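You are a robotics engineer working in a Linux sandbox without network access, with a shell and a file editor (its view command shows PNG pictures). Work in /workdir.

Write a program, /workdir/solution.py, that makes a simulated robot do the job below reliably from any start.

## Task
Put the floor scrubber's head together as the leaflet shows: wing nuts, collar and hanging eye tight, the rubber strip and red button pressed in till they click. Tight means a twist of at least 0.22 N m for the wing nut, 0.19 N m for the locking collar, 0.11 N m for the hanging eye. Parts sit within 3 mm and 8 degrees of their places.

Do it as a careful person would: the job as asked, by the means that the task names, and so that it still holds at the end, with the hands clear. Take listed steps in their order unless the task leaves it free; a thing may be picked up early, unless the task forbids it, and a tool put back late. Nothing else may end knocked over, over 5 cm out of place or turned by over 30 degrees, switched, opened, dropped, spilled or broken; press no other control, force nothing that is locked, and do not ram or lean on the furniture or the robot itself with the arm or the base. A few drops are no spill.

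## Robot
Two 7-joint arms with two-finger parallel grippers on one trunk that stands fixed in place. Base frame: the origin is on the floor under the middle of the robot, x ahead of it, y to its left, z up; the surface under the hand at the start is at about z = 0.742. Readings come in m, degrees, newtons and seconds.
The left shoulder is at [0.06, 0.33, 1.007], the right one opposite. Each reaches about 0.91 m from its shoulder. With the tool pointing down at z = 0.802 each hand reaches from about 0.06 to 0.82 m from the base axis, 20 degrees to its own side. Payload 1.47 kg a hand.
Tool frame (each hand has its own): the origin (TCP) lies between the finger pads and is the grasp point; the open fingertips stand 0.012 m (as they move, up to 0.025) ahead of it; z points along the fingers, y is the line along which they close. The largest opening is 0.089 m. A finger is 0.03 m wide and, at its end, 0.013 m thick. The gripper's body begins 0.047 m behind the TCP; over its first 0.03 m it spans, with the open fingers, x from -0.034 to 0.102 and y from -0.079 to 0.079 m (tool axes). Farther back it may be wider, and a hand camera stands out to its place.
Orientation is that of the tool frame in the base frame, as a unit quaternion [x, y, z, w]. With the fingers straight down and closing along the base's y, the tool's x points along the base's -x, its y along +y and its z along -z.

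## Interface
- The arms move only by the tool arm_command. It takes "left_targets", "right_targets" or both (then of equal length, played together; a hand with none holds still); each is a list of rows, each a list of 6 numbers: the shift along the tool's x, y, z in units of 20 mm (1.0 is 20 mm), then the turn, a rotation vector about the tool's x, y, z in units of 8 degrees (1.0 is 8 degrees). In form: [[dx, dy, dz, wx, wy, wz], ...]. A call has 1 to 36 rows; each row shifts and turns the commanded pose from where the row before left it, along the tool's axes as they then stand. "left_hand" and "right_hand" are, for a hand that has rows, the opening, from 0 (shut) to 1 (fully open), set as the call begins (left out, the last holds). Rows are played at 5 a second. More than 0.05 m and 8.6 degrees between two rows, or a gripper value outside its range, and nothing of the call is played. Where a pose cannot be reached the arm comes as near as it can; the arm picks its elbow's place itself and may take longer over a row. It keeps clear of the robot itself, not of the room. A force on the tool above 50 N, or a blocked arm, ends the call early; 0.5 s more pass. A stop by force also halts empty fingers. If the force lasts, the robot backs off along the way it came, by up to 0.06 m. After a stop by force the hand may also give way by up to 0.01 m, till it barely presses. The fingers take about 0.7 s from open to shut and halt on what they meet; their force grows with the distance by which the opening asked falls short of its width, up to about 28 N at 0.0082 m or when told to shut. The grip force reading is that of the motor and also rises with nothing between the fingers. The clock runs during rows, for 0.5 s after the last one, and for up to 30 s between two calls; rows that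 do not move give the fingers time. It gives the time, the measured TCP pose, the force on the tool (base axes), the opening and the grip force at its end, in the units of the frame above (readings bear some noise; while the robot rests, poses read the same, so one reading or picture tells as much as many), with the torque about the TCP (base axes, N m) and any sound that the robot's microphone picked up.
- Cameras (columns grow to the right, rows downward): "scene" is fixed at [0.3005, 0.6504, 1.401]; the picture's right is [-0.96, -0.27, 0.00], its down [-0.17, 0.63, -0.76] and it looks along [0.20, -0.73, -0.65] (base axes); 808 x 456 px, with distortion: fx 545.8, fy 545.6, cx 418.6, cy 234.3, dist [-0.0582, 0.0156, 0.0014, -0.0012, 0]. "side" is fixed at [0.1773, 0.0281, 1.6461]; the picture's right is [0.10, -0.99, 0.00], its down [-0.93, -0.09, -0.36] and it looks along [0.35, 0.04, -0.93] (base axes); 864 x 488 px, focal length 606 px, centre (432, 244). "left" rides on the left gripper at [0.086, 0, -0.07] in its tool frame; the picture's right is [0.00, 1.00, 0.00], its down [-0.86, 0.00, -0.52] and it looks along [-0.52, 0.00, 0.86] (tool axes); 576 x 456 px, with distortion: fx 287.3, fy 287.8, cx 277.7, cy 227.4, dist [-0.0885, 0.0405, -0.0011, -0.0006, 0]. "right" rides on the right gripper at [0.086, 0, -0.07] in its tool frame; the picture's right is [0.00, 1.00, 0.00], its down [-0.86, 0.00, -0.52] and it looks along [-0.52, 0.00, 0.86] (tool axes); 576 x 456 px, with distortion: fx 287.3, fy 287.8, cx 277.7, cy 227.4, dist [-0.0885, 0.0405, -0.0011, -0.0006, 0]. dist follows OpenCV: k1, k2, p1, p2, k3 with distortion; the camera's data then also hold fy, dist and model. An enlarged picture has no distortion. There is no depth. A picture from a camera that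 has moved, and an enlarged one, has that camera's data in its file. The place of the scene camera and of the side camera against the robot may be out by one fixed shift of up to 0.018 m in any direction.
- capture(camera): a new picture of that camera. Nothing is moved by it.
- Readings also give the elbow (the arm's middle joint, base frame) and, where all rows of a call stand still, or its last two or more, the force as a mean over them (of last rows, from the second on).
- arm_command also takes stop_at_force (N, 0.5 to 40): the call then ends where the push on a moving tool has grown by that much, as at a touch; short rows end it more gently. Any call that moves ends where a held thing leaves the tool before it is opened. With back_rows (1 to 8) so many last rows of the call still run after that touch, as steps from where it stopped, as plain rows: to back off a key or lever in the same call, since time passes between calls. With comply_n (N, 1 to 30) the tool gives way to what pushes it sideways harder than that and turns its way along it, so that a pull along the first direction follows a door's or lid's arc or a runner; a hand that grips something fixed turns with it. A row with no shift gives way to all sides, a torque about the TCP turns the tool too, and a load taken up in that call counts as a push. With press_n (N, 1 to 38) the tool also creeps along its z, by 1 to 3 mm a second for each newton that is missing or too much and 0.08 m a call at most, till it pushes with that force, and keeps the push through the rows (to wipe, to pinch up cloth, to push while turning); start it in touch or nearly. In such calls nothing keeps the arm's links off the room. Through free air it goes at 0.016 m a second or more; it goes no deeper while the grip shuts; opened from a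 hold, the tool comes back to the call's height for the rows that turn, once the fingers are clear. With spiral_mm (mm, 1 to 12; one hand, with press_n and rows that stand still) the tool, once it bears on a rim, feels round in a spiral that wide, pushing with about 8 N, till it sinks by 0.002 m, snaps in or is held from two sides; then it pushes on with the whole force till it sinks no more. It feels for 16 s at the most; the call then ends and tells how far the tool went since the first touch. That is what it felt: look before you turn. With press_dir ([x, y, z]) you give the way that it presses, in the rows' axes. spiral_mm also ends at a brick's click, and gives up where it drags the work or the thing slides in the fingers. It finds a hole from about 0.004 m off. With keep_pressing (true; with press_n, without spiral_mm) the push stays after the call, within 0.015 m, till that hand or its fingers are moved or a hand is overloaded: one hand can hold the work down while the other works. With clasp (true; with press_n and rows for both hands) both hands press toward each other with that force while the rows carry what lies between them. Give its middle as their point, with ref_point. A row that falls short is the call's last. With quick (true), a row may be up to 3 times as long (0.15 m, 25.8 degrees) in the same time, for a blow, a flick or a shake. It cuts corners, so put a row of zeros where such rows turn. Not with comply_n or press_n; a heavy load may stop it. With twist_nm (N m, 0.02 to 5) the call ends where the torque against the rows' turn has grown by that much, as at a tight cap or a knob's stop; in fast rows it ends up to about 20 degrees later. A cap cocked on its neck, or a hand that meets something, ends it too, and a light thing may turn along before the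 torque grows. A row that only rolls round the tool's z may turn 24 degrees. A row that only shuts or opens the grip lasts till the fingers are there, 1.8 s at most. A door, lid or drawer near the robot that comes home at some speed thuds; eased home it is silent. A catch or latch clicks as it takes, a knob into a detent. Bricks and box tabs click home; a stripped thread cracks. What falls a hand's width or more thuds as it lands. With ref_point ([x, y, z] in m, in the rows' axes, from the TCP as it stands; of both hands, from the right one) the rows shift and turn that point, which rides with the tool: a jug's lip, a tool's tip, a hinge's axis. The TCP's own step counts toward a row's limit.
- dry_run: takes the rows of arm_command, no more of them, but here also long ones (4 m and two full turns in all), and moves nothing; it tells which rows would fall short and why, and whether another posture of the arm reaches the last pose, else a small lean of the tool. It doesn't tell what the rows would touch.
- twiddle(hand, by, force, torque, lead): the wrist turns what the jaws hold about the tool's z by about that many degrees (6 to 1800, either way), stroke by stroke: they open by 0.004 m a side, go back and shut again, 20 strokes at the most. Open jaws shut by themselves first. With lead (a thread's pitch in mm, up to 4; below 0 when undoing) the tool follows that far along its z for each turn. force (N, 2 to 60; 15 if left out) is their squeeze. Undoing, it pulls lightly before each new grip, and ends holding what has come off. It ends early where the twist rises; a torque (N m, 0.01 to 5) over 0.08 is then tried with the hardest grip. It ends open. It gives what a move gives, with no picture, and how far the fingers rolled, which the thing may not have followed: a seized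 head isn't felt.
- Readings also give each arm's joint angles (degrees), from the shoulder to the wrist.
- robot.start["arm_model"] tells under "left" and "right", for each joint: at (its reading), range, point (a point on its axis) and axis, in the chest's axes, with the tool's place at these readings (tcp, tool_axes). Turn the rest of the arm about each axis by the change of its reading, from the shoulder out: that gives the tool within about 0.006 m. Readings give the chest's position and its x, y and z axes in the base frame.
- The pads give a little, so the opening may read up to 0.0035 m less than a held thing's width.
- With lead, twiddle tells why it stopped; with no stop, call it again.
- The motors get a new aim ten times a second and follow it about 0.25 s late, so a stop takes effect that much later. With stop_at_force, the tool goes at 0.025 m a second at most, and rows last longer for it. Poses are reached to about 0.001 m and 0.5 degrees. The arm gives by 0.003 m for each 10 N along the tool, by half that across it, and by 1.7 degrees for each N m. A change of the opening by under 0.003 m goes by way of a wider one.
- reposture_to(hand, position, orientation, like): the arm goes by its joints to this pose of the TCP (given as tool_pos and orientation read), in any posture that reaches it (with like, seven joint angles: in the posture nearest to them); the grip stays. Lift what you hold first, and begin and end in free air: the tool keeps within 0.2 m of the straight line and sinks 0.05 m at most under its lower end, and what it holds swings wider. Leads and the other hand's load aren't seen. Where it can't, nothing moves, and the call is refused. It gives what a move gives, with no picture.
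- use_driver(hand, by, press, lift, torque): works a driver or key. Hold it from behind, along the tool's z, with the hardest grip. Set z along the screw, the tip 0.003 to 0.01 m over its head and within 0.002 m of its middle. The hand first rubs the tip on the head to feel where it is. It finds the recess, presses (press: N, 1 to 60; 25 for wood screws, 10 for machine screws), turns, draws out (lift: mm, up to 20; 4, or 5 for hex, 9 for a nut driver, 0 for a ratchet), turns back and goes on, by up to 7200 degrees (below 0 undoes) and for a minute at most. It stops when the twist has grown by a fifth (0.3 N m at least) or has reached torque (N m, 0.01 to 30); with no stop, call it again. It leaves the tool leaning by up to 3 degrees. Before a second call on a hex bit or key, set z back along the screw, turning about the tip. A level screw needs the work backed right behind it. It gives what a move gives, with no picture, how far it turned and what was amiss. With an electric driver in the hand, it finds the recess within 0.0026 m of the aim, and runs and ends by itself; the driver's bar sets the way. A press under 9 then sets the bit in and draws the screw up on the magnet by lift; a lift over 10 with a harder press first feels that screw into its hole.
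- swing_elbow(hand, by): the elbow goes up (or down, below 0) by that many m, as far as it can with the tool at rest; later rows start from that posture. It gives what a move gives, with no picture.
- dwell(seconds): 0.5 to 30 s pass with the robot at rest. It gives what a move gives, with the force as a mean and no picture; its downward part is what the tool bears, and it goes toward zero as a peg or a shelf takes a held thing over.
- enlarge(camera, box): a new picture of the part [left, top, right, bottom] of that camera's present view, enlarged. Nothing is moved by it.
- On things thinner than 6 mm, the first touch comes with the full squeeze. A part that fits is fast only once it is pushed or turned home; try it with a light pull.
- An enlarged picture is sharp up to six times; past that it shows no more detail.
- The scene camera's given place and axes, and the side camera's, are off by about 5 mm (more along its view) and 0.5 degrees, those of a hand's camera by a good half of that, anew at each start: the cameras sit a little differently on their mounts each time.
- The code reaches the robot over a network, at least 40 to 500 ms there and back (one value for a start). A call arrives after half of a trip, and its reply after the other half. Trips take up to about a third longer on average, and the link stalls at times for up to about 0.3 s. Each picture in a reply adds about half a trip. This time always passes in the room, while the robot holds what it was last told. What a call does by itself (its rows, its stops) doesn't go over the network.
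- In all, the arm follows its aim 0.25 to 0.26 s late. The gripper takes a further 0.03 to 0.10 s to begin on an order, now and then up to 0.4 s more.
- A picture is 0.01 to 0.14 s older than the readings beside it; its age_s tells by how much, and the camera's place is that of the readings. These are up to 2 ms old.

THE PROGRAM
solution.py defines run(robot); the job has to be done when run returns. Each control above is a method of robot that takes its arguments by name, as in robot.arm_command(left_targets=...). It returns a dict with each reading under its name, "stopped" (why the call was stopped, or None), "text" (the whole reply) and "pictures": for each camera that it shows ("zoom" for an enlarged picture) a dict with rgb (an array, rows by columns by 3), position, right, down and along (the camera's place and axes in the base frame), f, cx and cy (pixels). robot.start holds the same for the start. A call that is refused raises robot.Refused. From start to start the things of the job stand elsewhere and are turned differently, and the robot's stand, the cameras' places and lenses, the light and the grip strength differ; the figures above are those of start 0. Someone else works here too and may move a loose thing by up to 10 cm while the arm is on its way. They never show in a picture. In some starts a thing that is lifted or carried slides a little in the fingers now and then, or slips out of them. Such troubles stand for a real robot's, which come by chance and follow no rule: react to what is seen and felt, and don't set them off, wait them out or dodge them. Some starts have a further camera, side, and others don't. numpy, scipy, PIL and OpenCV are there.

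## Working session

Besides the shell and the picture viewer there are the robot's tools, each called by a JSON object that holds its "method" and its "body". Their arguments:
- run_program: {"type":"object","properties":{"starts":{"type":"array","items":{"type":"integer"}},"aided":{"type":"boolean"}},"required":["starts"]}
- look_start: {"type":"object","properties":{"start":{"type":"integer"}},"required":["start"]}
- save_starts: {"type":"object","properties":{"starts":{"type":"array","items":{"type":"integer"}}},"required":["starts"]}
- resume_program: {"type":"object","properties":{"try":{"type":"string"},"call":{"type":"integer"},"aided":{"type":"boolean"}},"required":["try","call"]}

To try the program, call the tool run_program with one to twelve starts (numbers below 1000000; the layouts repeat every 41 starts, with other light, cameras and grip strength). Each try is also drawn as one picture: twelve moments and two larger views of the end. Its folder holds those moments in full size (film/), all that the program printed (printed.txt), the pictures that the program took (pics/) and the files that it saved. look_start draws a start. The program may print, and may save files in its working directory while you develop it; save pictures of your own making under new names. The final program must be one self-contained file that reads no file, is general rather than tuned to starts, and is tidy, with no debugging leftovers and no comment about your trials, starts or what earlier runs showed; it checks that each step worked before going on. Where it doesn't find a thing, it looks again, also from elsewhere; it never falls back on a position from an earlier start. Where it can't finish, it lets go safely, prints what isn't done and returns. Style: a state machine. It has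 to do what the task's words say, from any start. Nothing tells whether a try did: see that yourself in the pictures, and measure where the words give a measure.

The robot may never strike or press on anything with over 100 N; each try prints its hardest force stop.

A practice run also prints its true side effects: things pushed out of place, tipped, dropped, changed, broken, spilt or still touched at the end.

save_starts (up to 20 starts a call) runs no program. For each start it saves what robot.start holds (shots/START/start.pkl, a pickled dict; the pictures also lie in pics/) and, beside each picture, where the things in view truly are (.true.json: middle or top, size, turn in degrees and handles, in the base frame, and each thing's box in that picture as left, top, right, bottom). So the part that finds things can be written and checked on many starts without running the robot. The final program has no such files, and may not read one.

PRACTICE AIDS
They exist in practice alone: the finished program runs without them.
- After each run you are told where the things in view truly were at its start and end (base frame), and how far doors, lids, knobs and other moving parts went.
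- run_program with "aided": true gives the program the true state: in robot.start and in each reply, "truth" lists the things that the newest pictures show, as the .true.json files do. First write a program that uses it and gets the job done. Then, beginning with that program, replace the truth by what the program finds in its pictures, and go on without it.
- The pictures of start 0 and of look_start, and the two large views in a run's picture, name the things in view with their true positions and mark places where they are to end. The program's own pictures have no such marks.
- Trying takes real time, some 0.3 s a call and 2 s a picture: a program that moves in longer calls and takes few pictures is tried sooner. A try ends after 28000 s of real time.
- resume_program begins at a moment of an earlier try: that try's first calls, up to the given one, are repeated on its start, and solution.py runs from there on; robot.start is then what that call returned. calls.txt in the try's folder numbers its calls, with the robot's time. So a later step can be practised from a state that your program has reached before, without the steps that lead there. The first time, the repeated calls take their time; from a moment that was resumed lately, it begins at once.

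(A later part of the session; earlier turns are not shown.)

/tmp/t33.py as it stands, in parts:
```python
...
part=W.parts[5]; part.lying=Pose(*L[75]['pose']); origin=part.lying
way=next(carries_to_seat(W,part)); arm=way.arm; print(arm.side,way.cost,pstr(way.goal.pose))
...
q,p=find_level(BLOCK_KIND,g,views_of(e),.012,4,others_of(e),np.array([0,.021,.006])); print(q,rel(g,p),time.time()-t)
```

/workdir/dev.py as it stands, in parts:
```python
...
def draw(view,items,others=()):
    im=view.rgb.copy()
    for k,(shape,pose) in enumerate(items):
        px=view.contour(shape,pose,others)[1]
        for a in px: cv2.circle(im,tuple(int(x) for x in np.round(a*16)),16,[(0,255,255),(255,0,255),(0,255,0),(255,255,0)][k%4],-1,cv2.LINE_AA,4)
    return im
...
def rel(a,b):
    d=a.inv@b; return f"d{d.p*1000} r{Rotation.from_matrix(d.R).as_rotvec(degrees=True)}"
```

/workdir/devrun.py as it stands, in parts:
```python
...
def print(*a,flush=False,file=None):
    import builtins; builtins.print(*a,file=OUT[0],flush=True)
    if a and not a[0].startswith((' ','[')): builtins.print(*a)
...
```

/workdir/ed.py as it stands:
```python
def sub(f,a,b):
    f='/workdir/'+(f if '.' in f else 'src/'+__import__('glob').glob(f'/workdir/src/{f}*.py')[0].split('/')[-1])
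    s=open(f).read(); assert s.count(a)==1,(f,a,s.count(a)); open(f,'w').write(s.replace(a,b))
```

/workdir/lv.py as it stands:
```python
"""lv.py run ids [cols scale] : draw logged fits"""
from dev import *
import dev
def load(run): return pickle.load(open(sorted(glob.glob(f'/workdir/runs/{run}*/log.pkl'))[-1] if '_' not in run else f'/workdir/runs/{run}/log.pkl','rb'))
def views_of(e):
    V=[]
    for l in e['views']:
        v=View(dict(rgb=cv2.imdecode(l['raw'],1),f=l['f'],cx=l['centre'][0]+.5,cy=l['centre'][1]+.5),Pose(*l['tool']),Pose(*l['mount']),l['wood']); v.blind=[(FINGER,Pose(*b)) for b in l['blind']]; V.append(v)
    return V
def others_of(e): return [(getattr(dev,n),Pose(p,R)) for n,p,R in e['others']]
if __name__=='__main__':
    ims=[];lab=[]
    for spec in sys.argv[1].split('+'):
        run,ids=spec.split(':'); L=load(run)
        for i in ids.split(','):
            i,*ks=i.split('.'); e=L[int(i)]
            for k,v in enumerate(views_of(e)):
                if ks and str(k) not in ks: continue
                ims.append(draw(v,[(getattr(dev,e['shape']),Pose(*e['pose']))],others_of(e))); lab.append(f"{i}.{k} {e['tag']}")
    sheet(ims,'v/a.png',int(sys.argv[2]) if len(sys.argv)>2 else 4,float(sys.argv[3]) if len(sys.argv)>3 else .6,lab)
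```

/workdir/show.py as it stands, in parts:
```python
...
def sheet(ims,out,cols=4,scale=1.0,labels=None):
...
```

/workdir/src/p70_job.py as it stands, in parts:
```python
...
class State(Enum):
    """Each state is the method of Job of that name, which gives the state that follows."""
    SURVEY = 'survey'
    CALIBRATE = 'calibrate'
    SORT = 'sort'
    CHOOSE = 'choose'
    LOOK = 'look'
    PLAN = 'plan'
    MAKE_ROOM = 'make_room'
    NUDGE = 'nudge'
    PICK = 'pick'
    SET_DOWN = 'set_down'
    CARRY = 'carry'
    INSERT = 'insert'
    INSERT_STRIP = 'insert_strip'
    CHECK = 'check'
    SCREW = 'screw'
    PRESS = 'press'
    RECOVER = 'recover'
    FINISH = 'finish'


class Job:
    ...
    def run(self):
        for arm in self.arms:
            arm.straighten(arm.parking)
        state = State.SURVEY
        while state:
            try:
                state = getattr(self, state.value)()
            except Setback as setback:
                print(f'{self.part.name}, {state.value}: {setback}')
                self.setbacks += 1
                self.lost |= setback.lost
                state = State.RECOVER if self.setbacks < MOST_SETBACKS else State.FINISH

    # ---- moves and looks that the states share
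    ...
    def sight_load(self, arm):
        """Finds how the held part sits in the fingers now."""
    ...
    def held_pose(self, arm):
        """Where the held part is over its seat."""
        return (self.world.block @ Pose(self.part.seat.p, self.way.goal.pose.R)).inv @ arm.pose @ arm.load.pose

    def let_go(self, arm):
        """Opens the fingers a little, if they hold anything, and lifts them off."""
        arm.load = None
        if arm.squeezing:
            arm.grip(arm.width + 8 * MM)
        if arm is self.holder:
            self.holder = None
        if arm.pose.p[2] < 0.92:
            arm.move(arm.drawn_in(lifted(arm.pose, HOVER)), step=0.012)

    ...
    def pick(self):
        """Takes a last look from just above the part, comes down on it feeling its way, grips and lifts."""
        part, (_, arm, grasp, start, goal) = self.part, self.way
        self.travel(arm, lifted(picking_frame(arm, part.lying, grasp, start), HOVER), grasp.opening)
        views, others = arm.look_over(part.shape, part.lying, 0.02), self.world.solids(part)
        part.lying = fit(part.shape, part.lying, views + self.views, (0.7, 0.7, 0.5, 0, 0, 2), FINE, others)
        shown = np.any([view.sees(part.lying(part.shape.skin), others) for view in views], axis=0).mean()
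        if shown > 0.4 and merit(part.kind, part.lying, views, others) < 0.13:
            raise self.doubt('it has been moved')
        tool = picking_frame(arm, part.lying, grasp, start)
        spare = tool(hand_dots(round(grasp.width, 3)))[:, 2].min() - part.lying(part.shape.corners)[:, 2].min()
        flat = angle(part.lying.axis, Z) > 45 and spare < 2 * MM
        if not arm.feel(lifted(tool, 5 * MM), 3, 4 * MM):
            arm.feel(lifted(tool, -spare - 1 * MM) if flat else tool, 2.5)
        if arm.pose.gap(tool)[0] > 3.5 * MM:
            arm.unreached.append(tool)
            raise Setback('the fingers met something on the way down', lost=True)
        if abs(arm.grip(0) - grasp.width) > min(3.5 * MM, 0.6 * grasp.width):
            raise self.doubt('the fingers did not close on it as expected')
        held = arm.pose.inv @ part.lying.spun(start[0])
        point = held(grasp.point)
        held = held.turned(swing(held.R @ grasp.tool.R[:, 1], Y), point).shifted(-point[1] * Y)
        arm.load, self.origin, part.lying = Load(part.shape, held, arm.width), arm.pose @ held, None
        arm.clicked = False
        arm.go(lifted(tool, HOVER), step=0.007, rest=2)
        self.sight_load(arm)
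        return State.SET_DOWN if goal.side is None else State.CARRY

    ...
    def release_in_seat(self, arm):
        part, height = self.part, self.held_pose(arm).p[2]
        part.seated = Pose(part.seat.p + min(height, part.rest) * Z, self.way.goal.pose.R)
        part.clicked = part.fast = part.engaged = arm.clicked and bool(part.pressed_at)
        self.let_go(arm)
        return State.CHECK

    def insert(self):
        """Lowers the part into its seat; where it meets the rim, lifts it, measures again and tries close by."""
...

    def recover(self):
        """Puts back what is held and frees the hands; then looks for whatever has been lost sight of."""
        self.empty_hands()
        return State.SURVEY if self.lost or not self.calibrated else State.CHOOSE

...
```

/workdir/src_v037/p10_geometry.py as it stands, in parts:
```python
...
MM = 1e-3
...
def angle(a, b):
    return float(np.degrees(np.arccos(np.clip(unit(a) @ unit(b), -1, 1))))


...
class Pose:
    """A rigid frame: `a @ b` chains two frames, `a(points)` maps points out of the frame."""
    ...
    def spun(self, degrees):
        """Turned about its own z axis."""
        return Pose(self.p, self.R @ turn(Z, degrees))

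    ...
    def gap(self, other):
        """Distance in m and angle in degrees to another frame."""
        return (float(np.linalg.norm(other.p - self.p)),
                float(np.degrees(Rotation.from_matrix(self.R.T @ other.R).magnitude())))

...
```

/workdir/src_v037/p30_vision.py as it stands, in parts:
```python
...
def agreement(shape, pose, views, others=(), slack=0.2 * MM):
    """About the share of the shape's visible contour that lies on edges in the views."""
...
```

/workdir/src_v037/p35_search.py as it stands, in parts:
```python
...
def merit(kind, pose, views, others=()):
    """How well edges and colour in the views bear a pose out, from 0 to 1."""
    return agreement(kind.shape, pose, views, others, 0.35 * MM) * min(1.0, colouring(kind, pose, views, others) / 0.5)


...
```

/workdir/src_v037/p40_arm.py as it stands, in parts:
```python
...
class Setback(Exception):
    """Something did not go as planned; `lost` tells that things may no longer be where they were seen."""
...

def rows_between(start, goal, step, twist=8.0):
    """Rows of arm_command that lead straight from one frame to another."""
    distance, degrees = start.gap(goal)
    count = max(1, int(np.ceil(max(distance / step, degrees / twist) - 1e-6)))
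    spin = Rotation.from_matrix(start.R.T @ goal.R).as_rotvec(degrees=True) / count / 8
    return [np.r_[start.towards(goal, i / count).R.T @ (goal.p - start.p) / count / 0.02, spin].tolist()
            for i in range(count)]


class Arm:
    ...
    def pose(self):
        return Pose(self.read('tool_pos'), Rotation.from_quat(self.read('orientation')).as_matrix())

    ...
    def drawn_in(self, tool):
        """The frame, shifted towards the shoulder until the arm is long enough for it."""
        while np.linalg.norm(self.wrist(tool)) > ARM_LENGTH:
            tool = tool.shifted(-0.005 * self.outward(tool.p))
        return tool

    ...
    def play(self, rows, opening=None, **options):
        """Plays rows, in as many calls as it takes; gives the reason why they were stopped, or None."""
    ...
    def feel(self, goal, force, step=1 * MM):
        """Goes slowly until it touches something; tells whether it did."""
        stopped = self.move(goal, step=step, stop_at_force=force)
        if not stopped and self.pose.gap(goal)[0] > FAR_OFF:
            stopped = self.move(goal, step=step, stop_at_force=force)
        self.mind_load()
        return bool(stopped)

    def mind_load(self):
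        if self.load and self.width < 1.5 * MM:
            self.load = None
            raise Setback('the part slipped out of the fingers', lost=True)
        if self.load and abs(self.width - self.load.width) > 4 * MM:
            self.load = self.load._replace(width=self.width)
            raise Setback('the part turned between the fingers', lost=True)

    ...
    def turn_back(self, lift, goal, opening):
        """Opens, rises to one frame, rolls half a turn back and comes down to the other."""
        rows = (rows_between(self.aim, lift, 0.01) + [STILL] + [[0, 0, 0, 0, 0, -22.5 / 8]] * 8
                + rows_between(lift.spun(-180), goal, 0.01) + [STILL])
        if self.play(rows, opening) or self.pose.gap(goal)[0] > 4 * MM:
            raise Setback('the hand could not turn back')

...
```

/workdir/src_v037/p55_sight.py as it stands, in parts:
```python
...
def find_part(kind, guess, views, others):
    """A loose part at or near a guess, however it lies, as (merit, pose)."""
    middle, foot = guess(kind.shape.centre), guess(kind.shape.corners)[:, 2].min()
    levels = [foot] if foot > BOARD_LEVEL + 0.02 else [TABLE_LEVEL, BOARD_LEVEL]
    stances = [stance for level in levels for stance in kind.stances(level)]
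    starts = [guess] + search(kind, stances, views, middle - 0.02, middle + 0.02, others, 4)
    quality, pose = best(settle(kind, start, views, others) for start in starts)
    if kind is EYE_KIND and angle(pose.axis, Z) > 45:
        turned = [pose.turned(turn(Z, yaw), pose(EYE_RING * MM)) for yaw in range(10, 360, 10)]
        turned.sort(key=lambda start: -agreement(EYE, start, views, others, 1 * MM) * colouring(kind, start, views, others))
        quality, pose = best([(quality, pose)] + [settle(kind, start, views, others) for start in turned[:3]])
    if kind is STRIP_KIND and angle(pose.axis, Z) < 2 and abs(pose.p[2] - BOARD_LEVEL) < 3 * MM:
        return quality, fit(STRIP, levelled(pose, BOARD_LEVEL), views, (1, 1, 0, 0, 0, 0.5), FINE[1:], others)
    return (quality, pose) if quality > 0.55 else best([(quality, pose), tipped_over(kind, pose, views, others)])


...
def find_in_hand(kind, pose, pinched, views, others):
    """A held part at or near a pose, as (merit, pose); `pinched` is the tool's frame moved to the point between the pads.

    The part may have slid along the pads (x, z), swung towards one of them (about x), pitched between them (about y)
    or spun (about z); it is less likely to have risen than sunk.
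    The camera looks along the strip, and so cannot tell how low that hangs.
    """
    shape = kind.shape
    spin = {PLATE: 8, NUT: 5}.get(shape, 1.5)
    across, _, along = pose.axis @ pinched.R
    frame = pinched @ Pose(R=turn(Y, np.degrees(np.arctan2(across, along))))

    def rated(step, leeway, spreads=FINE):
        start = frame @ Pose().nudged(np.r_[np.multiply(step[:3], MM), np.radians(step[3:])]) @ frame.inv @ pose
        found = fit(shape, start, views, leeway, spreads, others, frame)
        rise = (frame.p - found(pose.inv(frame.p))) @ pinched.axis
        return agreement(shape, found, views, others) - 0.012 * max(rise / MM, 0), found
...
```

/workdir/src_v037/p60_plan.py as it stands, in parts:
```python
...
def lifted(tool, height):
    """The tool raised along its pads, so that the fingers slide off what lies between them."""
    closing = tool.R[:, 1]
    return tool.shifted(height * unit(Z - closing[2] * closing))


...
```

```bash
cd /workdir && awk '/LOOK hanging eye/{c++} c>=1' runs/037_start64/dev.txt | cut -c1-190 | head -150
```

```text
[995s real 2200 sim 1033 c454] LOOK hanging eye
      part #59 q0.72 [ 672.13 -233.79  739.5 ] yaw -1.1 tilt 0.0 err[ 0.13  0.21 -1.43] tt0
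[1013s real 2218 sim 1042 c459] PLAN hanging eye
[1013s real 2220 sim 1042 c460] PICK hanging eye
      right cost 2.3 w25.5 point in tool [-0.    0.   18.37] lean 8 picklean 8 spin 80 (180, 0) side 0
      feel 3 free off [-0.97 -0.02  0.43] F [ 0.6  0.6 -1.1] 
      feel 2.5 free off [-0.27  0.58 -0.77] F [ 0.7  0.4 -0.8] 
      grip w 25.7 ff 27.2
      hand #60 q0.30 d[-0.16 -1.3  -0.77] r[-2.34 -0.03 -0.98] err[-0.77 -0.56 -1.11] tt4
[1034s real 2237 sim 1052 c467] CARRY hanging eye
      left j [-15.9  10.1  -5.4  92.7   1.   77.3  -0.7] p [ 555.2  517.7 1039.6] aimgap 0.1 F [ 1.  -0.2  0.3]
      right j [ 29.5  55.9  18.4  55.3 -15.2  62.7  11. ] p [622.5 131.  854.6] aimgap 0.1 F [ 0.3  0.3 -0.2]
hanging eye, carry: the part turned between the fingers
[1045s real 2244 sim 1058 c468] RECOVER hanging eye
      feel 3 TOUCH off [0.29 0.02 1.71] F [-0.2 -0.3  1.1] held [-326.88  169.26  -49.7 ] yaw 53.7 tilt 0.1
[1058s real 2254 sim 1068 c474] SURVEY hanging eye
[1101s real 2336 sim 1104 c500] SORT hanging eye
      STRIP #61 q0.35 moved [ 0.44 -3.7 ] -0.27
      hanging eye [ 664.89 -238.05  748.81] yaw -171.2 tilt 98.7 err[-0.84 -0.4   0.08] tt90
      red button [564.04  30.97 743.39] yaw 3.0 tilt 0.0 err[ 0.04 -0.03 -0.61] tt0
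      rubber strip [710.62  90.98 744.  ] yaw 89.9 tilt 0.0 err[0.62 0.98 0.  ] tt0
[1101s real 2399 sim 1104 c500] CHOOSE hanging eye
[1101s real 2399 sim 1104 c500] LOOK hanging eye
      part #62 q0.70 [ 667.   -238.54  745.38] yaw -166.8 tilt 89.5 err[-0.12 -0.94 -0.47] tt90
[1144s real 2425 sim 1122 c504] PLAN hanging eye
[1144s real 2440 sim 1122 c505] PICK hanging eye
      right cost 8.6 w4.2 point in tool [-12.5   -0.    19.57] lean -74 picklean 16 spin -85 (0, 0) side None
      feel 3 free off [-0.41  0.69 -0.3 ] F [ 0.9 -0.5 -0.7] 
      feel 2.5 TOUCH off [-0.11 -0.81  1.66] F [-0.4  0.2 -0.1] 
      grip w 4.9 ff 26.2
      hand #63 q0.50 d[-0.35  0.33 -0.38] r[-0.46  0.94  1.64] err[ 0.3  -0.13 -0.2 ] tt90
[1172s real 2455 sim 1133 c512] SET_DOWN hanging eye
      feel 3 free off [-0.05 -0.72  0.27] F [ 0.4 -0.6  0.3] 
      feel 2 TOUCH off [ 0.35 -0.57  5.27] F [ 0.2  0.1 -0.3] 
[1187s real 2466 sim 1143 c517] LOOK hanging eye
      part #64 q0.57 [565.6  -34.55 751.19] yaw -88.2 tilt 98.7 err[ 0.74 -0.11 -0.54] tt99
[1195s real 2486 sim 1149 c521] PLAN hanging eye
      reposture_to right [-33.2  11.1  13.4] [-21.3  11.3   0.5]
[1211s real 2498 sim 1157 c524] PICK hanging eye
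      left cost 22.4 w25.5 point in tool [-12.5    0.    22.37] lean -42 picklean 57 spin 40 (180, 0) side 0
      feel 3 free off [ 0.3  -0.72  1.1 ] F [0.  0.4 0.4] 
      feel 2.5 TOUCH off [0.3  0.38 1.67] F [-0.1 -0.1  0.4] 
      grip w 25.6 ff 27.9
      hand #65 q0.67 d[-0.36 -0.06 -0.35] r[ 0.15  0.5  -0.08] err[ 0.44  0.63 -1.01] tt98
[1228s real 2511 sim 1168 c532] CARRY hanging eye
      BLOCK #66 q0.71 moved [ 0.94 -0.35] 0.28
      hand #67 q0.65 d[ 0.01 -0.05  0.03] r[ 0.15 -0.14 -0.12] err[-1.03 -0.57 -0.85] tt42
      hand #68 q0.69 d[ 0.01 -0.05  0.04] r[-0.47 -0.19  0.35] err[-0.16 -1.36 -0.31] tt1
[1240s real 2529 sim 1182 c539] INSERT hanging eye
      left j [-38.6  44.3  51.  109.1  16.   35.3  83.8] p [622.4 156.5 823.3] aimgap 0.0 F [-0.8  1.1  0.7]
      right j [-21.4  11.3   0.5  91.    0.1  78.   -0.2] p [ 560.  -520.1 1040. ] aimgap 0.1 F [ 0.  -0.8 -0.6]
hanging eye, insert: the part turned between the fingers
[1246s real 2534 sim 1187 c541] RECOVER hanging eye
      feel 3 TOUCH off [ 0.2   0.69 22.34] F [-1.2  0.3 -0.1] held [ 72.43 159.   -17.33] yaw -94.5 tilt 98.9
[1260s real 2554 sim 1207 c547] SURVEY hanging eye
      reposture_to left [127.2  47.4 -91.7] [101.2   4.9 -55.9]
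      reposture_to left [122.1 -36.  -79.7] [ 38.6   2.  -23.5]
      reposture_to left [ 20.9  15.2 -48.2] [-19.2  11.1  -1.9]
[1311s real 2678 sim 1255 c577] SORT hanging eye
      STRIP #69 q0.39 moved [ 0.91 -3.96] -0.12
      hanging eye [570.57 -30.24 754.66] yaw -69.8 tilt 101.0 err[  4.82  -7.08 -14.79] tt91
      red button [564.66  30.41 743.71] yaw 0.4 tilt 0.0 err[ 0.66 -0.59 -0.29] tt0
      rubber strip [710.88  91.44 744.  ] yaw 90.1 tilt 0.0 err[0.88 1.44 0.  ] tt0
[1311s real 2737 sim 1255 c577] CHOOSE hanging eye
[1311s real 2737 sim 1255 c577] LOOK hanging eye
      part #70 q0.17 [574.47 -28.07 749.59] yaw -70.9 tilt 96.7 err[  8.35  -4.43 -18.52] tt91
      left j [ 15.7  35.1  25.4  91.1 -17.3  57.7 -50.2] p [550.9 -23.4 852.1] aimgap 0.1 F [0.6 0.7 0.6]
      right j [-21.4  10.9   0.6  91.8   0.1  77.6   0.2] p [ 558.  -519.4 1038.2] aimgap 0.3 F [ 0.3 -0.1  0. ]
hanging eye, look: it is not where it was seen
[1363s real 2768 sim 1279 c582] RECOVER hanging eye
[1370s real 2771 sim 1282 c583] SURVEY hanging eye
[1408s real 2856 sim 1321 c612] SORT hanging eye
      STRIP #71 q0.35 moved [ 1.02 -3.66] -0.30
      hanging eye [547.95 -29.9  744.38] yaw 8.1 tilt 7.1 err[-3.15 -1.68 -3.69] tt91
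      red button [564.56  30.16 743.79] yaw 0.9 tilt 0.0 err[ 0.56 -0.84 -0.21] tt0
      rubber strip [710.58  91.55 744.  ] yaw 89.9 tilt 0.0 err[0.58 1.55 0.  ] tt0
[1408s real 2905 sim 1321 c612] CHOOSE hanging eye
[1408s real 2905 sim 1321 c612] LOOK hanging eye
      part #72 q0.23 [554.35 -23.06 745.1 ] yaw 2.6 tilt 32.7 err[-2.26 -0.16 -5.68] tt91
[1450s real 2929 sim 1338 c616] NUDGE hanging eye
      left j [-19.2  10.5  -2.   92.2   0.4  77.   -0.3] p [ 558.5  520.7 1040.1] aimgap 0.1 F [ 0.1 -1.3 -0.7]
      right j [ 36.2  18.8  -3.1 123.    0.6  23.2  91.2] p [525.1 -28.6 827.9] aimgap 0.1 F [-0.9  0.6 -0.9]
hanging eye, nudge: no hand can get at it as it lies
[1450s real 2929 sim 1338 c616] RECOVER hanging eye
[1459s real 2933 sim 1342 c618] SURVEY hanging eye
      reposture_to right [  1.1  12.5 -25.4] [-19.4  11.1  -1.7]
[1504s real 3025 sim 1388 c645] SORT hanging eye
      STRIP #73 q0.34 moved [ 1.13 -2.93] -0.15
      hanging eye [552.54 -21.92 745.33] yaw 4.9 tilt 28.3 err[-2.52  1.03 -4.76] tt91
      red button [564.92  29.96 743.84] yaw 7.0 tilt 0.0 err[ 0.92 -1.04 -0.16] tt0
      rubber strip [709.85  91.66 744.  ] yaw 90.0 tilt 0.0 err[-0.15  1.66  0.  ] tt0
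[1504s real 3063 sim 1388 c645] CHOOSE hanging eye
[1504s real 3063 sim 1388 c645] LOOK hanging eye
      part #74 q0.50 [558.55 -19.52 749.9 ] yaw -8.1 tilt 46.7 err[-0.96  1.58 -3.71] tt91
[1547s real 3090 sim 1406 c649] PLAN hanging eye
      reposture_to right [ -1.4  12.2 -22. ] [-19.8  11.2  -1. ]
[1568s real 3112 sim 1414 c655] PICK hanging eye
      left cost 14.2 w4.6 point in tool [ 9.    0.   18.09] lean -16 picklean 34 spin 44 (180, 0) side 0
      feel 3 free off [ 0.5  -0.21 -0.07] F [-0.4  0.  -0.8] 
      feel 2.5 free off [-0.02 -0.81  0.32] F [ 1.  -0.3  0.2] 
      grip w 4.8 ff 26.6
      hand #75 q0.34 d[-0.01 -0.29 -7.54] r[ -1.05 -20.05   1.24] err[-5.03 -1.03  0.95] tt90
[1587s real 3131 sim 1427 c664] CARRY hanging eye
      BLOCK #76 q0.08 moved [1.   8.48] 3.26
      left j [ -3.8  47.6  50.   86.  -35.9  61.1 -55.5] p [584.6 -16.2 846.9] aimgap 0.5 F [-0.6 -0.3  1.3]
      right j [-19.7  11.   -1.2  91.5   0.1  77.4   0. ] p [ 560.2 -520.  1039.9] aimgap 0.6 F [0.8 0.3 0.2]
hanging eye, carry: the block is not where it was
[1597s real 3161 sim 1448 c668] RECOVER hanging eye
      feel 3 TOUCH off [-0.4   1.17 25.93] F [-3.3  1.8  1.1] held [ 94.45  71.3  -20.86] yaw -12.1 tilt 3.6
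      !! left arm_command  ['heard: thud, thud']
[1618s real 3201 sim 1488 c674] SURVEY hanging eye
      reposture_to left [-24.8  25.4  65. ] [22.9 13.6  3.4]
      reposture_to left [  1.7  12.4 -25.9] [-16.6  11.3  -4.9]
[1660s real 3272 sim 1525 c702] SORT hanging eye
      STRIP #77 q0.41 moved [ 0.05 -3.83] 0.00
      hanging eye NOT FOUND
      red button [554.15  29.96 751.69] yaw 88.8 tilt 96.9 err[-0.92 -1.19 -2.39] tt0
      rubber strip [710.75  90.58 744.  ] yaw 90.2 tilt 0.0 err[0.75 0.58 0.  ] tt0
[1660s real 3289 sim 1525 c702] CHOOSE hanging eye
[1660s real 3289 sim 1525 c702] LOOK hanging eye
      left j [-16.3  11.   -4.9  91.5   0.8  77.4  -0.6] p [ 560.   519.9 1039.9] aimgap 0.3 F [-0.6  0.  -0.4]
      right j [ 7.2 10.9  9.1 86.4 -3.5 77.3 16.9] p [ 597.6 -190.6 1080.8] aimgap 0.1 F [-0.1  0.1  0.6]
hanging eye, look: it was not seen
[1660s real 3289 sim 1525 c702] RECOVER hanging eye
[1696s real 3300 sim 1536 c704] SURVEY hanging eye
[1740s real 3374 sim 1570 c734] SORT hanging eye
      STRIP #78 q0.31 moved [-0.47 -4.11] -0.17
      hanging eye NOT FOUND
      red button [563.62  30.28 743.16] yaw -7.7 tilt 0.0 err[-0.38 -0.72 -0.84] tt0
      rubber strip [711.03  90.06 744.  ] yaw 90.0 tilt 0.0 err[1.03 0.06 0.  ] tt0
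[1740s real 3394 sim 1570 c734] CHOOSE hanging eye
[1740s real 3394 sim 1570 c734] LOOK hanging eye
      left j [-14.8  10.9  -6.7  91.7   0.9  77.4  -0.8] p [ 559.3  520.6 1039.8] aimgap 0.4 F [-0.3  0.3  0.6]
      right j [13.9  9.5  6.2 88.4 -3.2 76.8 20.3] p [ 579.9 -154.3 1079.1] aimgap 0.5 F [0.6 0.2 0.1]
hanging eye, look: it was not seen
[1740s real 3394 sim 1570 c734] RECOVER hanging eye
[1776s real 3407 sim 1582 c736] SURVEY hanging eye
[1818s real 3477 sim 1617 c762] SORT hanging eye
      STRIP #79 q0.38 moved [ 0.48 -3.35] -0.20
      hanging eye NOT FOUND
      red button [564.55  30.27 743.14] yaw -9.2 tilt 0.0 err[ 0.55 -0.73 -0.86] tt0
      rubber strip [710.27  91.01 744.  ] yaw 90.0 tilt 0.0 err[0.27 1.01 0.  ] tt0
[1818s real 3497 sim 1617 c762] CHOOSE hanging eye
[1818s real 3497 sim 1617 c762] LOOK hanging eye
      left j [-10.9  11.6 -11.5  90.6   2.1  78.   -1.5] p [ 560.3  522.7 1040.8] aimgap 0.2 F [0.7 0.3 0.2]
      right j [19.7 16.   2.9 79.7 -2.9 78.7 22.7] p [ 600.5 -120.4 1079.7] aimgap 0.3 F [-0.5  0.6 -0.3]
hanging eye, look: it was not seen
[1818s real 3497 sim 1617 c762] RECOVER hanging eye
[1855s real 3509 sim 1629 c764] SURVEY hanging eye
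      reposture_to right [ -6.9  11.4 -16. ] [-19.2  11.   -1.8]
```

```bash
cd /workdir && python - <<'E'
from ed import sub
sub('p40','''def rows_between(''','''class Flip(Setback):
    """A part that was held by its edges has turned flat between the pads."""


def rows_between(''')
sub('p40','''            self.load = self.load._replace(width=self.width)
            raise Setback('the part turned between the fingers', lost=True)''','''            self.load = Load(self.load.shape, self.load.pose.spun(90), self.width)
            raise Flip('the part turned between the fingers')''')
sub('p40','''        if self.play(rows, opening) or self.pose.gap(goal)[0] > 4 * MM:
            raise Setback('the hand could not turn back')''','''        if self.play(rows, opening) or (self.pose.gap(goal)[0] > 2.5 * MM and self.feel(goal, 4)):
            raise Setback('the hand could not turn back')''')
sub('p70','''    RECOVER = 'recover'
''','''    REGAIN = 'regain'
    RECOVER = 'recover'
''')
sub('p70','''                state = State.RECOVER if self.setbacks < MOST_SETBACKS else State.FINISH
''','''                state = State.REGAIN if isinstance(setback, Flip) else State.RECOVER
                if self.setbacks >= MOST_SETBACKS:
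                    state = State.FINISH
''')
sub('p70','''    def recover(self):''','''    def regain(self):
        """Lets a part that has flipped stay in its seat, where its thread may have caught; else measures it anew."""
        arm, bound_for_seat = self.way.arm, self.way.goal.side is not None
        if bound_for_seat and self.in_seat(arm):
            return self.release_in_seat(arm)
        arm.go(arm.drawn_in(lifted(arm.pose, 0.015)), step=0.007, rest=2)
        self.sight_load(arm)
        return State.CARRY if bound_for_seat else State.SET_DOWN

    def recover(self):''')
sub('p70','''    def let_go(self, arm):''','''    def in_seat(self, arm):
        held = self.held_pose(arm).p
        return np.linalg.norm(held[:2]) < 5 * MM and held[2] < self.part.entry - 1 * MM

    def let_go(self, arm):''')
sub('p70','''        if shown > 0.4 and merit(part.kind, part.lying, views, others) < 0.13:''','''        if shown > 0.4 and part.shape is not STRIP and merit(part.kind, part.lying, views, others) < 0.13:''')
sub('p55','''angle(pose.axis, Z) < 2 and abs(pose.p[2] - BOARD_LEVEL) < 3 * MM:''','''angle(pose.axis, Z) < 3 and abs(pose.p[2] - BOARD_LEVEL) < 6 * MM:''')
sub('p55','''{PLATE: 8, NUT: 5}''','''{PLATE: 8, EYE: 8, NUT: 5}''')
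E
cat /tmp/t33.py | head -60; sed -n 1,97p src/p10_geometry.py | grep -n "def spun" -A6
```

```text
import sys; sys.path.insert(0,'/workdir')
from tplan import *
from lv import *
W=world_of(20,np.random.default_rng(0)); L=load('036_start61'); 
W.block=Pose(*L[77]['pose'])
for p in W.parts[:5]: p.lying=None; p.seated=p.seat@Pose(p.home*Z)
part=W.parts[5]; part.lying=Pose(*L[75]['pose']); origin=part.lying
way=next(carries_to_seat(W,part)); arm=way.arm; print(arm.side,way.cost,pstr(way.goal.pose))
part.lying=None
for k in (76,78,80):
    e=L[k]; tool=Pose(*e['views'][0]['tool']); arm.load=Load(EYE,tool.inv@Pose(*e['pose']),.0254)
    g=way.goal
    T=W.block@g.pose@arm.load.pose.inv; print(k,'stretch',[np.linalg.norm(arm.wrist(T)+h*Z) for h in (0,.005,.015)],arm.strain(T,.015,.006),arm.spin(T))
    t=time.time(); g=best_goal(W,part,way); T=W.block@g.pose@arm.load.pose.inv; print(pstr(g.pose),arm.strain(T,HOVER),arm.spin(T),time.time()-t)
    t=time.time(); p=put_back(W,part,way,origin); print('back',pstr(p),arm.strain(p@arm.load.pose.inv,HOVER),time.time()-t)
for run,ids in (('036_start61',(11,13,15,29)),('036_start62',(11,13))):
    L=load(run)
    for k in ids:
        e=L[k]; t=time.time(); pin=Pose(*e['pinched']); g=Pose(*e['guess'])
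        q,p=find_in_hand(PLATE_KIND,g,pin,views_of(e),others_of(e)); print(run,k,'%.2f'%q,rel(pin,p@g.inv@pin),'%.1fs'%(time.time()-t))
L=load('036_start62'); e=L[88]; t=time.time(); g=Pose(*e['guess'])
q,p=find_level(BLOCK_KIND,g,views_of(e),.012,4,others_of(e),np.array([0,.021,.006])); print(q,rel(g,p),time.time()-t)
80:    def spun(self, degrees):
81-        """Turned about its own z axis."""
82-        return Pose(self.p, self.R @ turn(Z, degrees))
83-
84-    def nudged(self, step):
85-        """Shifted by step[:3] and turned by the rotation vector step[3:], both in the outer axes."""
86-        return Pose(self.p + step[:3], Rotation.from_rotvec(step[3:]).as_matrix() @ self.R)
```

```bash
cd /workdir && export OMP_NUM_THREADS=1 OPENBLAS_NUM_THREADS=1; python - <<'E'
from ed import sub
sub('p70','''        return State.CARRY if bound_for_seat else State.SET_DOWN''','''        return State.CARRY if bound_for_seat else State.RECOVER''')
E
cat > /tmp/t43.py <<'E'
import sys; sys.path.insert(0,'/workdir')
from lv import *
for d in sorted(glob.glob('/workdir/runs/03[67]_start*')):
    L=load(d.split('/')[-1])
    for k,e in enumerate(L):
        if e['tag']=='hand' and e['shape']=='EYE':
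            t=time.time(); pin=Pose(*e['pinched']); g=Pose(*e['guess']); V=views_of(e); O=others_of(e)
            q,p=find_in_hand(EYE_KIND,g,pin,V,O); old=Pose(*e['pose'])
            print(d[-11:],k,'old %.2f new %.2f'%(agreement(EYE,old,V,O),q),rel(old,p),'%.1fs'%(time.time()-t))
E
python /tmp/t43.py
```

```text
36_start111 63 old 0.71 new 0.71 d[0.   0.01 0.01] r[ 0.04 -0.    0.05] 0.5s
36_start111 65 old 0.70 new 0.70 d[ 0.   -0.02  0.  ] r[-0.06  0.02  0.02] 0.4s
036_start49 60 old 0.57 new 0.61 d[-0.03  0.03 -0.05] r[0.02 0.   2.06] 0.6s
036_start49 62 old 0.65 new 0.66 d[ 0.1  -0.02  0.  ] r[-0.01 -0.21  1.01] 0.5s
036_start49 64 old 0.65 new 0.65 d[ 0.68 -0.03  0.01] r[-0.07 -1.6   0.85] 0.5s
036_start49 65 old 0.70 new 0.70 d[0.02 0.04 0.02] r[ 0.12 -0.02  0.46] 0.8s
036_start49 66 old 0.66 new 0.67 d[-0.07  0.17  0.04] r[ 0.39  0.23 -0.33] 0.8s
036_start49 67 old 0.65 new 0.65 d[-0.01  0.07  0.02] r[ 0.18 -0.1   0.48] 0.8s
036_start50 60 old 0.44 new 0.44 d[ 0.07 -0.74  1.27] r[-0.08 -0.08  7.02] 3.4s
036_start50 62 old 0.67 new 0.68 d[-0.07 -0.08  0.  ] r[-0.1   0.04 -3.44] 0.5s
036_start50 64 old 0.63 new 0.62 d[ 0.05 -0.03  0.  ] r[-0.06 -0.1   0.1 ] 0.5s
036_start50 65 old 0.66 new 0.66 d[0.05 0.03 0.01] r[ 0.1  -0.1  -0.04] 0.6s
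036_start57 62 old 0.71 new 0.71 d[0.01 0.   0.  ] r[-0.   -0.03  0.03] 0.4s
036_start57 64 old 0.65 new 0.65 d[ 0.2   0.11 -0.03] r[ 0.42 -0.6   0.67] 0.4s
036_start60 73 old 0.70 new 0.69 d[0.   0.01 0.  ] r[ 0.01 -0.01  0.12] 0.4s
036_start60 75 old 0.69 new 0.69 d[-0.01 -0.01  0.01] r[-0.04  0.02  0.05] 0.4s
036_start60 77 old 0.68 new 0.68 d[-0.06 -0.01  0.01] r[-0.05  0.17  0.16] 0.5s
036_start61 76 old 0.65 new 0.65 d[-0.    0.01  0.  ] r[0.02 0.04 0.5 ] 0.7s
036_start61 78 old 0.49 new 0.48 d[-6.06 -1.96  2.52] r[-3.13 15.48 -1.55] 4.8s
036_start61 80 old 0.58 new 0.58 d[ 0.01 -0.09 -0.01] r[-0.23 -0.04 -0.57] 0.5s
036_start61 81 old 0.56 new 0.58 d[ 0.08 -0.    0.  ] r[-0.02 -0.17 -0.06] 0.5s
036_start62 62 old 0.69 new 0.70 d[-0.    0.04  0.01] r[0.14 0.07 1.8 ] 0.5s
036_start62 64 old 0.67 new 0.67 d[0.   0.02 0.  ] r[0.06 0.04 1.23] 0.6s
036_start62 65 old 0.66 new 0.68 d[0.16 0.02 0.04] r[ 0.11 -0.42 -0.49] 0.9s
036_start86 64 old 0.67 new 0.66 d[-0.01  0.03  0.01] r[ 0.03  0.05 -0.59] 0.5s
036_start86 66 old 0.69 new 0.69 d[0.   0.01 0.  ] r[ 0.03 -0.    0.19] 0.5s
036_start89 62 old 0.70 new 0.70 d[-0.    0.01 -0.  ] r[0.03 0.01 0.04] 0.5s
036_start89 64 old 0.71 new 0.71 d[-0.01  0.01  0.01] r[0.02 0.02 0.11] 0.8s
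036_start89 66 old 0.68 new 0.67 d[0.01 0.01 0.01] r[-0.01 -0.02  0.03] 0.8s
036_start99 62 old 0.69 new 0.70 d[-0.   -0.02  0.01] r[-0.07 -0.   -0.1 ] 0.6s
036_start99 64 old 0.67 new 0.67 d[ 0.01 -0.01  0.01] r[-0.02 -0.04  0.06] 0.7s
37_start109 63 old 0.43 new 0.45 d[ 0.07 -0.48  0.27] r[-9.18 -1.14 -5.43] 3.5s
37_start109 65 old 0.64 new 0.68 d[ 0.04 -0.05  0.  ] r[0.01 0.05 6.97] 0.7s
37_start109 68 old 0.70 new 0.70 d[ 0.01 -0.08  0.  ] r[-0.11 -0.01  0.64] 5.0s
37_start109 70 old 0.70 new 0.70 d[ 0.01 -0.01  0.01] r[-0.02  0.    1.01] 0.5s
37_start109 71 old 0.68 new 0.69 d[-0.04  0.03  0.01] r[0.11 0.19 2.06] 0.7s
37_start109 72 old 0.66 new 0.67 d[0.11 0.06 0.03] r[ 0.17 -0.15  1.63] 0.8s
37_start109 73 old 0.68 new 0.68 d[-0.01  0.    0.01] r[-0.01  0.01  0.06] 0.9s
37_start109 74 old 0.67 new 0.68 d[-0.03  0.12  0.02] r[ 0.31 -0.   -0.53] 0.8s
37_start109 75 old 0.67 new 0.65 d[-0.05 -0.02 -0.  ] r[-0.04  0.11 -0.25] 0.9s
37_start109 76 old 0.70 new 0.69 d[0.01 0.04 0.01] r[ 0.1  -0.01 -0.44] 0.9s
037_start41 64 old 0.71 new 0.71 d[ 0.   -0.01  0.  ] r[-0.02 -0.02  0.05] 0.6s
037_start41 66 old 0.71 new 0.70 d[ 0. -0.  0.] r[-0.   -0.   -0.04] 0.5s
037_start42 62 old 0.71 new 0.71 d[0.01 0.02 0.  ] r[ 0.03 -0.05  0.19] 0.5s
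037_start42 64 old 0.38 new 0.71 d[ 0.64  0.06 -0.11] r[-0.15 -3.32  9.25] 0.6s
037_start46 64 old 0.70 new 0.71 d[ 0.01  0.01 -0.01] r[ 0.04 -0.01 -0.12] 0.7s
037_start46 66 old 0.68 new 0.68 d[-0.   -0.01  0.  ] r[-0.02  0.   -0.06] 0.8s
037_start52 65 old 0.70 new 0.69 d[-0. -0.  0.] r[-0.02 -0.01  0.08] 0.5s
037_start52 67 old 0.71 new 0.71 d[0.01 0.   0.  ] r[ 0.   -0.01 -0.05] 0.5s
037_start52 69 old 0.69 new 0.69 d[ 0.01 -0.    0.  ] r[-0.01 -0.04 -0.  ] 0.5s
037_start53 62 old 0.70 new 0.70 d[ 0.02 -0.03  0.01] r[-0.1  -0.05  0.11] 0.5s
037_start53 64 old 0.68 new 0.68 d[0.01 0.01 0.01] r[ 0.   -0.    0.06] 0.6s
037_start61 68 old 0.64 new 0.64 d[-0.03  0.03 -0.  ] r[0.08 0.11 0.28] 0.5s
037_start61 70 old 0.64 new 0.65 d[-0.   -0.04  0.02] r[-0.14 -0.01 -0.09] 0.5s
037_start62 62 old 0.57 new 0.57 d[ 0.    0.02 -0.02] r[ 0.06 -0.04  1.38] 0.5s
037_start62 64 old 0.68 new 0.68 d[ 0.01 -0.02  0.  ] r[0.02 0.06 2.85] 0.5s
037_start62 66 old 0.66 new 0.66 d[-0.01  0.06  0.01] r[0.19 0.11 2.38] 0.5s
037_start62 67 old 0.72 new 0.72 d[0.01 0.03 0.  ] r[0.09 0.03 0.82] 0.6s
037_start62 68 old 0.70 new 0.70 d[-0.    0.01  0.01] r[0.03 0.02 0.57] 0.6s
037_start62 69 old 0.69 new 0.70 d[-0.17  0.05  0.01] r[ 0.1   0.43 -0.11] 0.6s
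037_start63 60 old 0.75 new 0.75 d[ 0.02 -0.01  0.  ] r[-0.03 -0.08 -0.07] 0.5s
037_start63 62 old 0.71 new 0.71 d[-0. -0.  0.] r[-0.    0.   -0.04] 0.5s
037_start63 64 old 0.69 new 0.68 d[-0.01 -0.    0.  ] r[-0.01  0.03 -0.07] 0.6s
037_start64 60 old 0.31 new 0.70 d[ 1.3   0.21 -0.22] r[-0.61 -6.78 12.97] 0.5s
037_start64 63 old 0.50 new 0.51 d[-0.06 -0.31  0.23] r[0.02 0.9  1.38] 3.1s
037_start64 65 old 0.67 new 0.66 d[ 0.01 -0.01  0.  ] r[ 0.01 -0.05 -0.67] 0.5s
037_start64 67 old 0.64 new 0.65 d[-0. -0. -0.] r[-0.02 -0.02 -0.93] 0.5s
037_start64 68 old 0.68 new 0.69 d[-0.    0.09  0.03] r[0.25 0.05 1.05] 0.9s
037_start64 75 old 0.43 new 0.34 d[ 0.15  0.2  -0.13] r[ 0.39 -0.12 -0.09] 5.8s
```

```bash
cd /workdir && export OMP_NUM_THREADS=1 OPENBLAS_NUM_THREADS=1; cat > /tmp/t44.py <<'E'
import sys; sys.path.insert(0,'/workdir')
from lv import *
ims=[]
for run,k in (('036_start61',78),('036_start61',80),('037_start64',60),('037_start42',64)):
    e=load(run)[k]; pin=Pose(*e['pinched']); g=Pose(*e['guess']); V=views_of(e); O=others_of(e)
    q,p=find_in_hand(EYE_KIND,g,pin,V,O); old=Pose(*e['pose'])
    print(rel(pin,p@g.inv@pin),'|',rel(pin,old@g.inv@pin))
    ims+=[draw(V[0],[(EYE,old)],O),draw(V[0],[(EYE,p)],O)]
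sheet(ims,'v/a.png',4,.65,['old','new']*4)
E
python /tmp/t44.py; grep -n "hand #7[68]\|hand #8[01]" runs/036_start61/dev.txt
```

```text
d[ 0.25  0.01 -2.15] r[0.35 0.37 2.3 ] | d[-0.61 -0.22 -0.55] r[15.86 -2.59  0.71]
d[-0.27  0.17 -0.42] r[2.73 3.13 1.4 ] | d[-0.26  0.17 -0.43] r[2.69 3.07 0.79]
d[-0.33  0.2  -0.47] r[  6.17   0.27 -12.9 ] | d[-0.16 -1.3  -0.77] r[-2.34 -0.03 -0.98]
d[-0.41 -0.01 -0.43] r[  6.1   0.3 -10.4] | d[-0.41 -0.73 -0.6 ] r[ 1.48  0.07 -1.73]
220:      hand #76 q0.66 d[-0.19 -0.13 -0.2 ] r[ 0.03 -0.17 -0.57] err[-0.22  0.21 -0.97] tt0
223:      hand #78 q0.50 d[-0.61 -0.22 -0.55] r[15.86 -2.59  0.71] err[-0.06  1.38 -2.7 ] tt18
228:      hand #80 q0.58 d[-0.26  0.17 -0.43] r[2.69 3.07 0.79] err[ 0.36  1.71 -2.32] tt3
232:      hand #81 q0.58 d[-0.05  0.01 -0.12] r[ 0.59 -0.29  0.18] err[-0.34  1.17 -2.14] tt1
```

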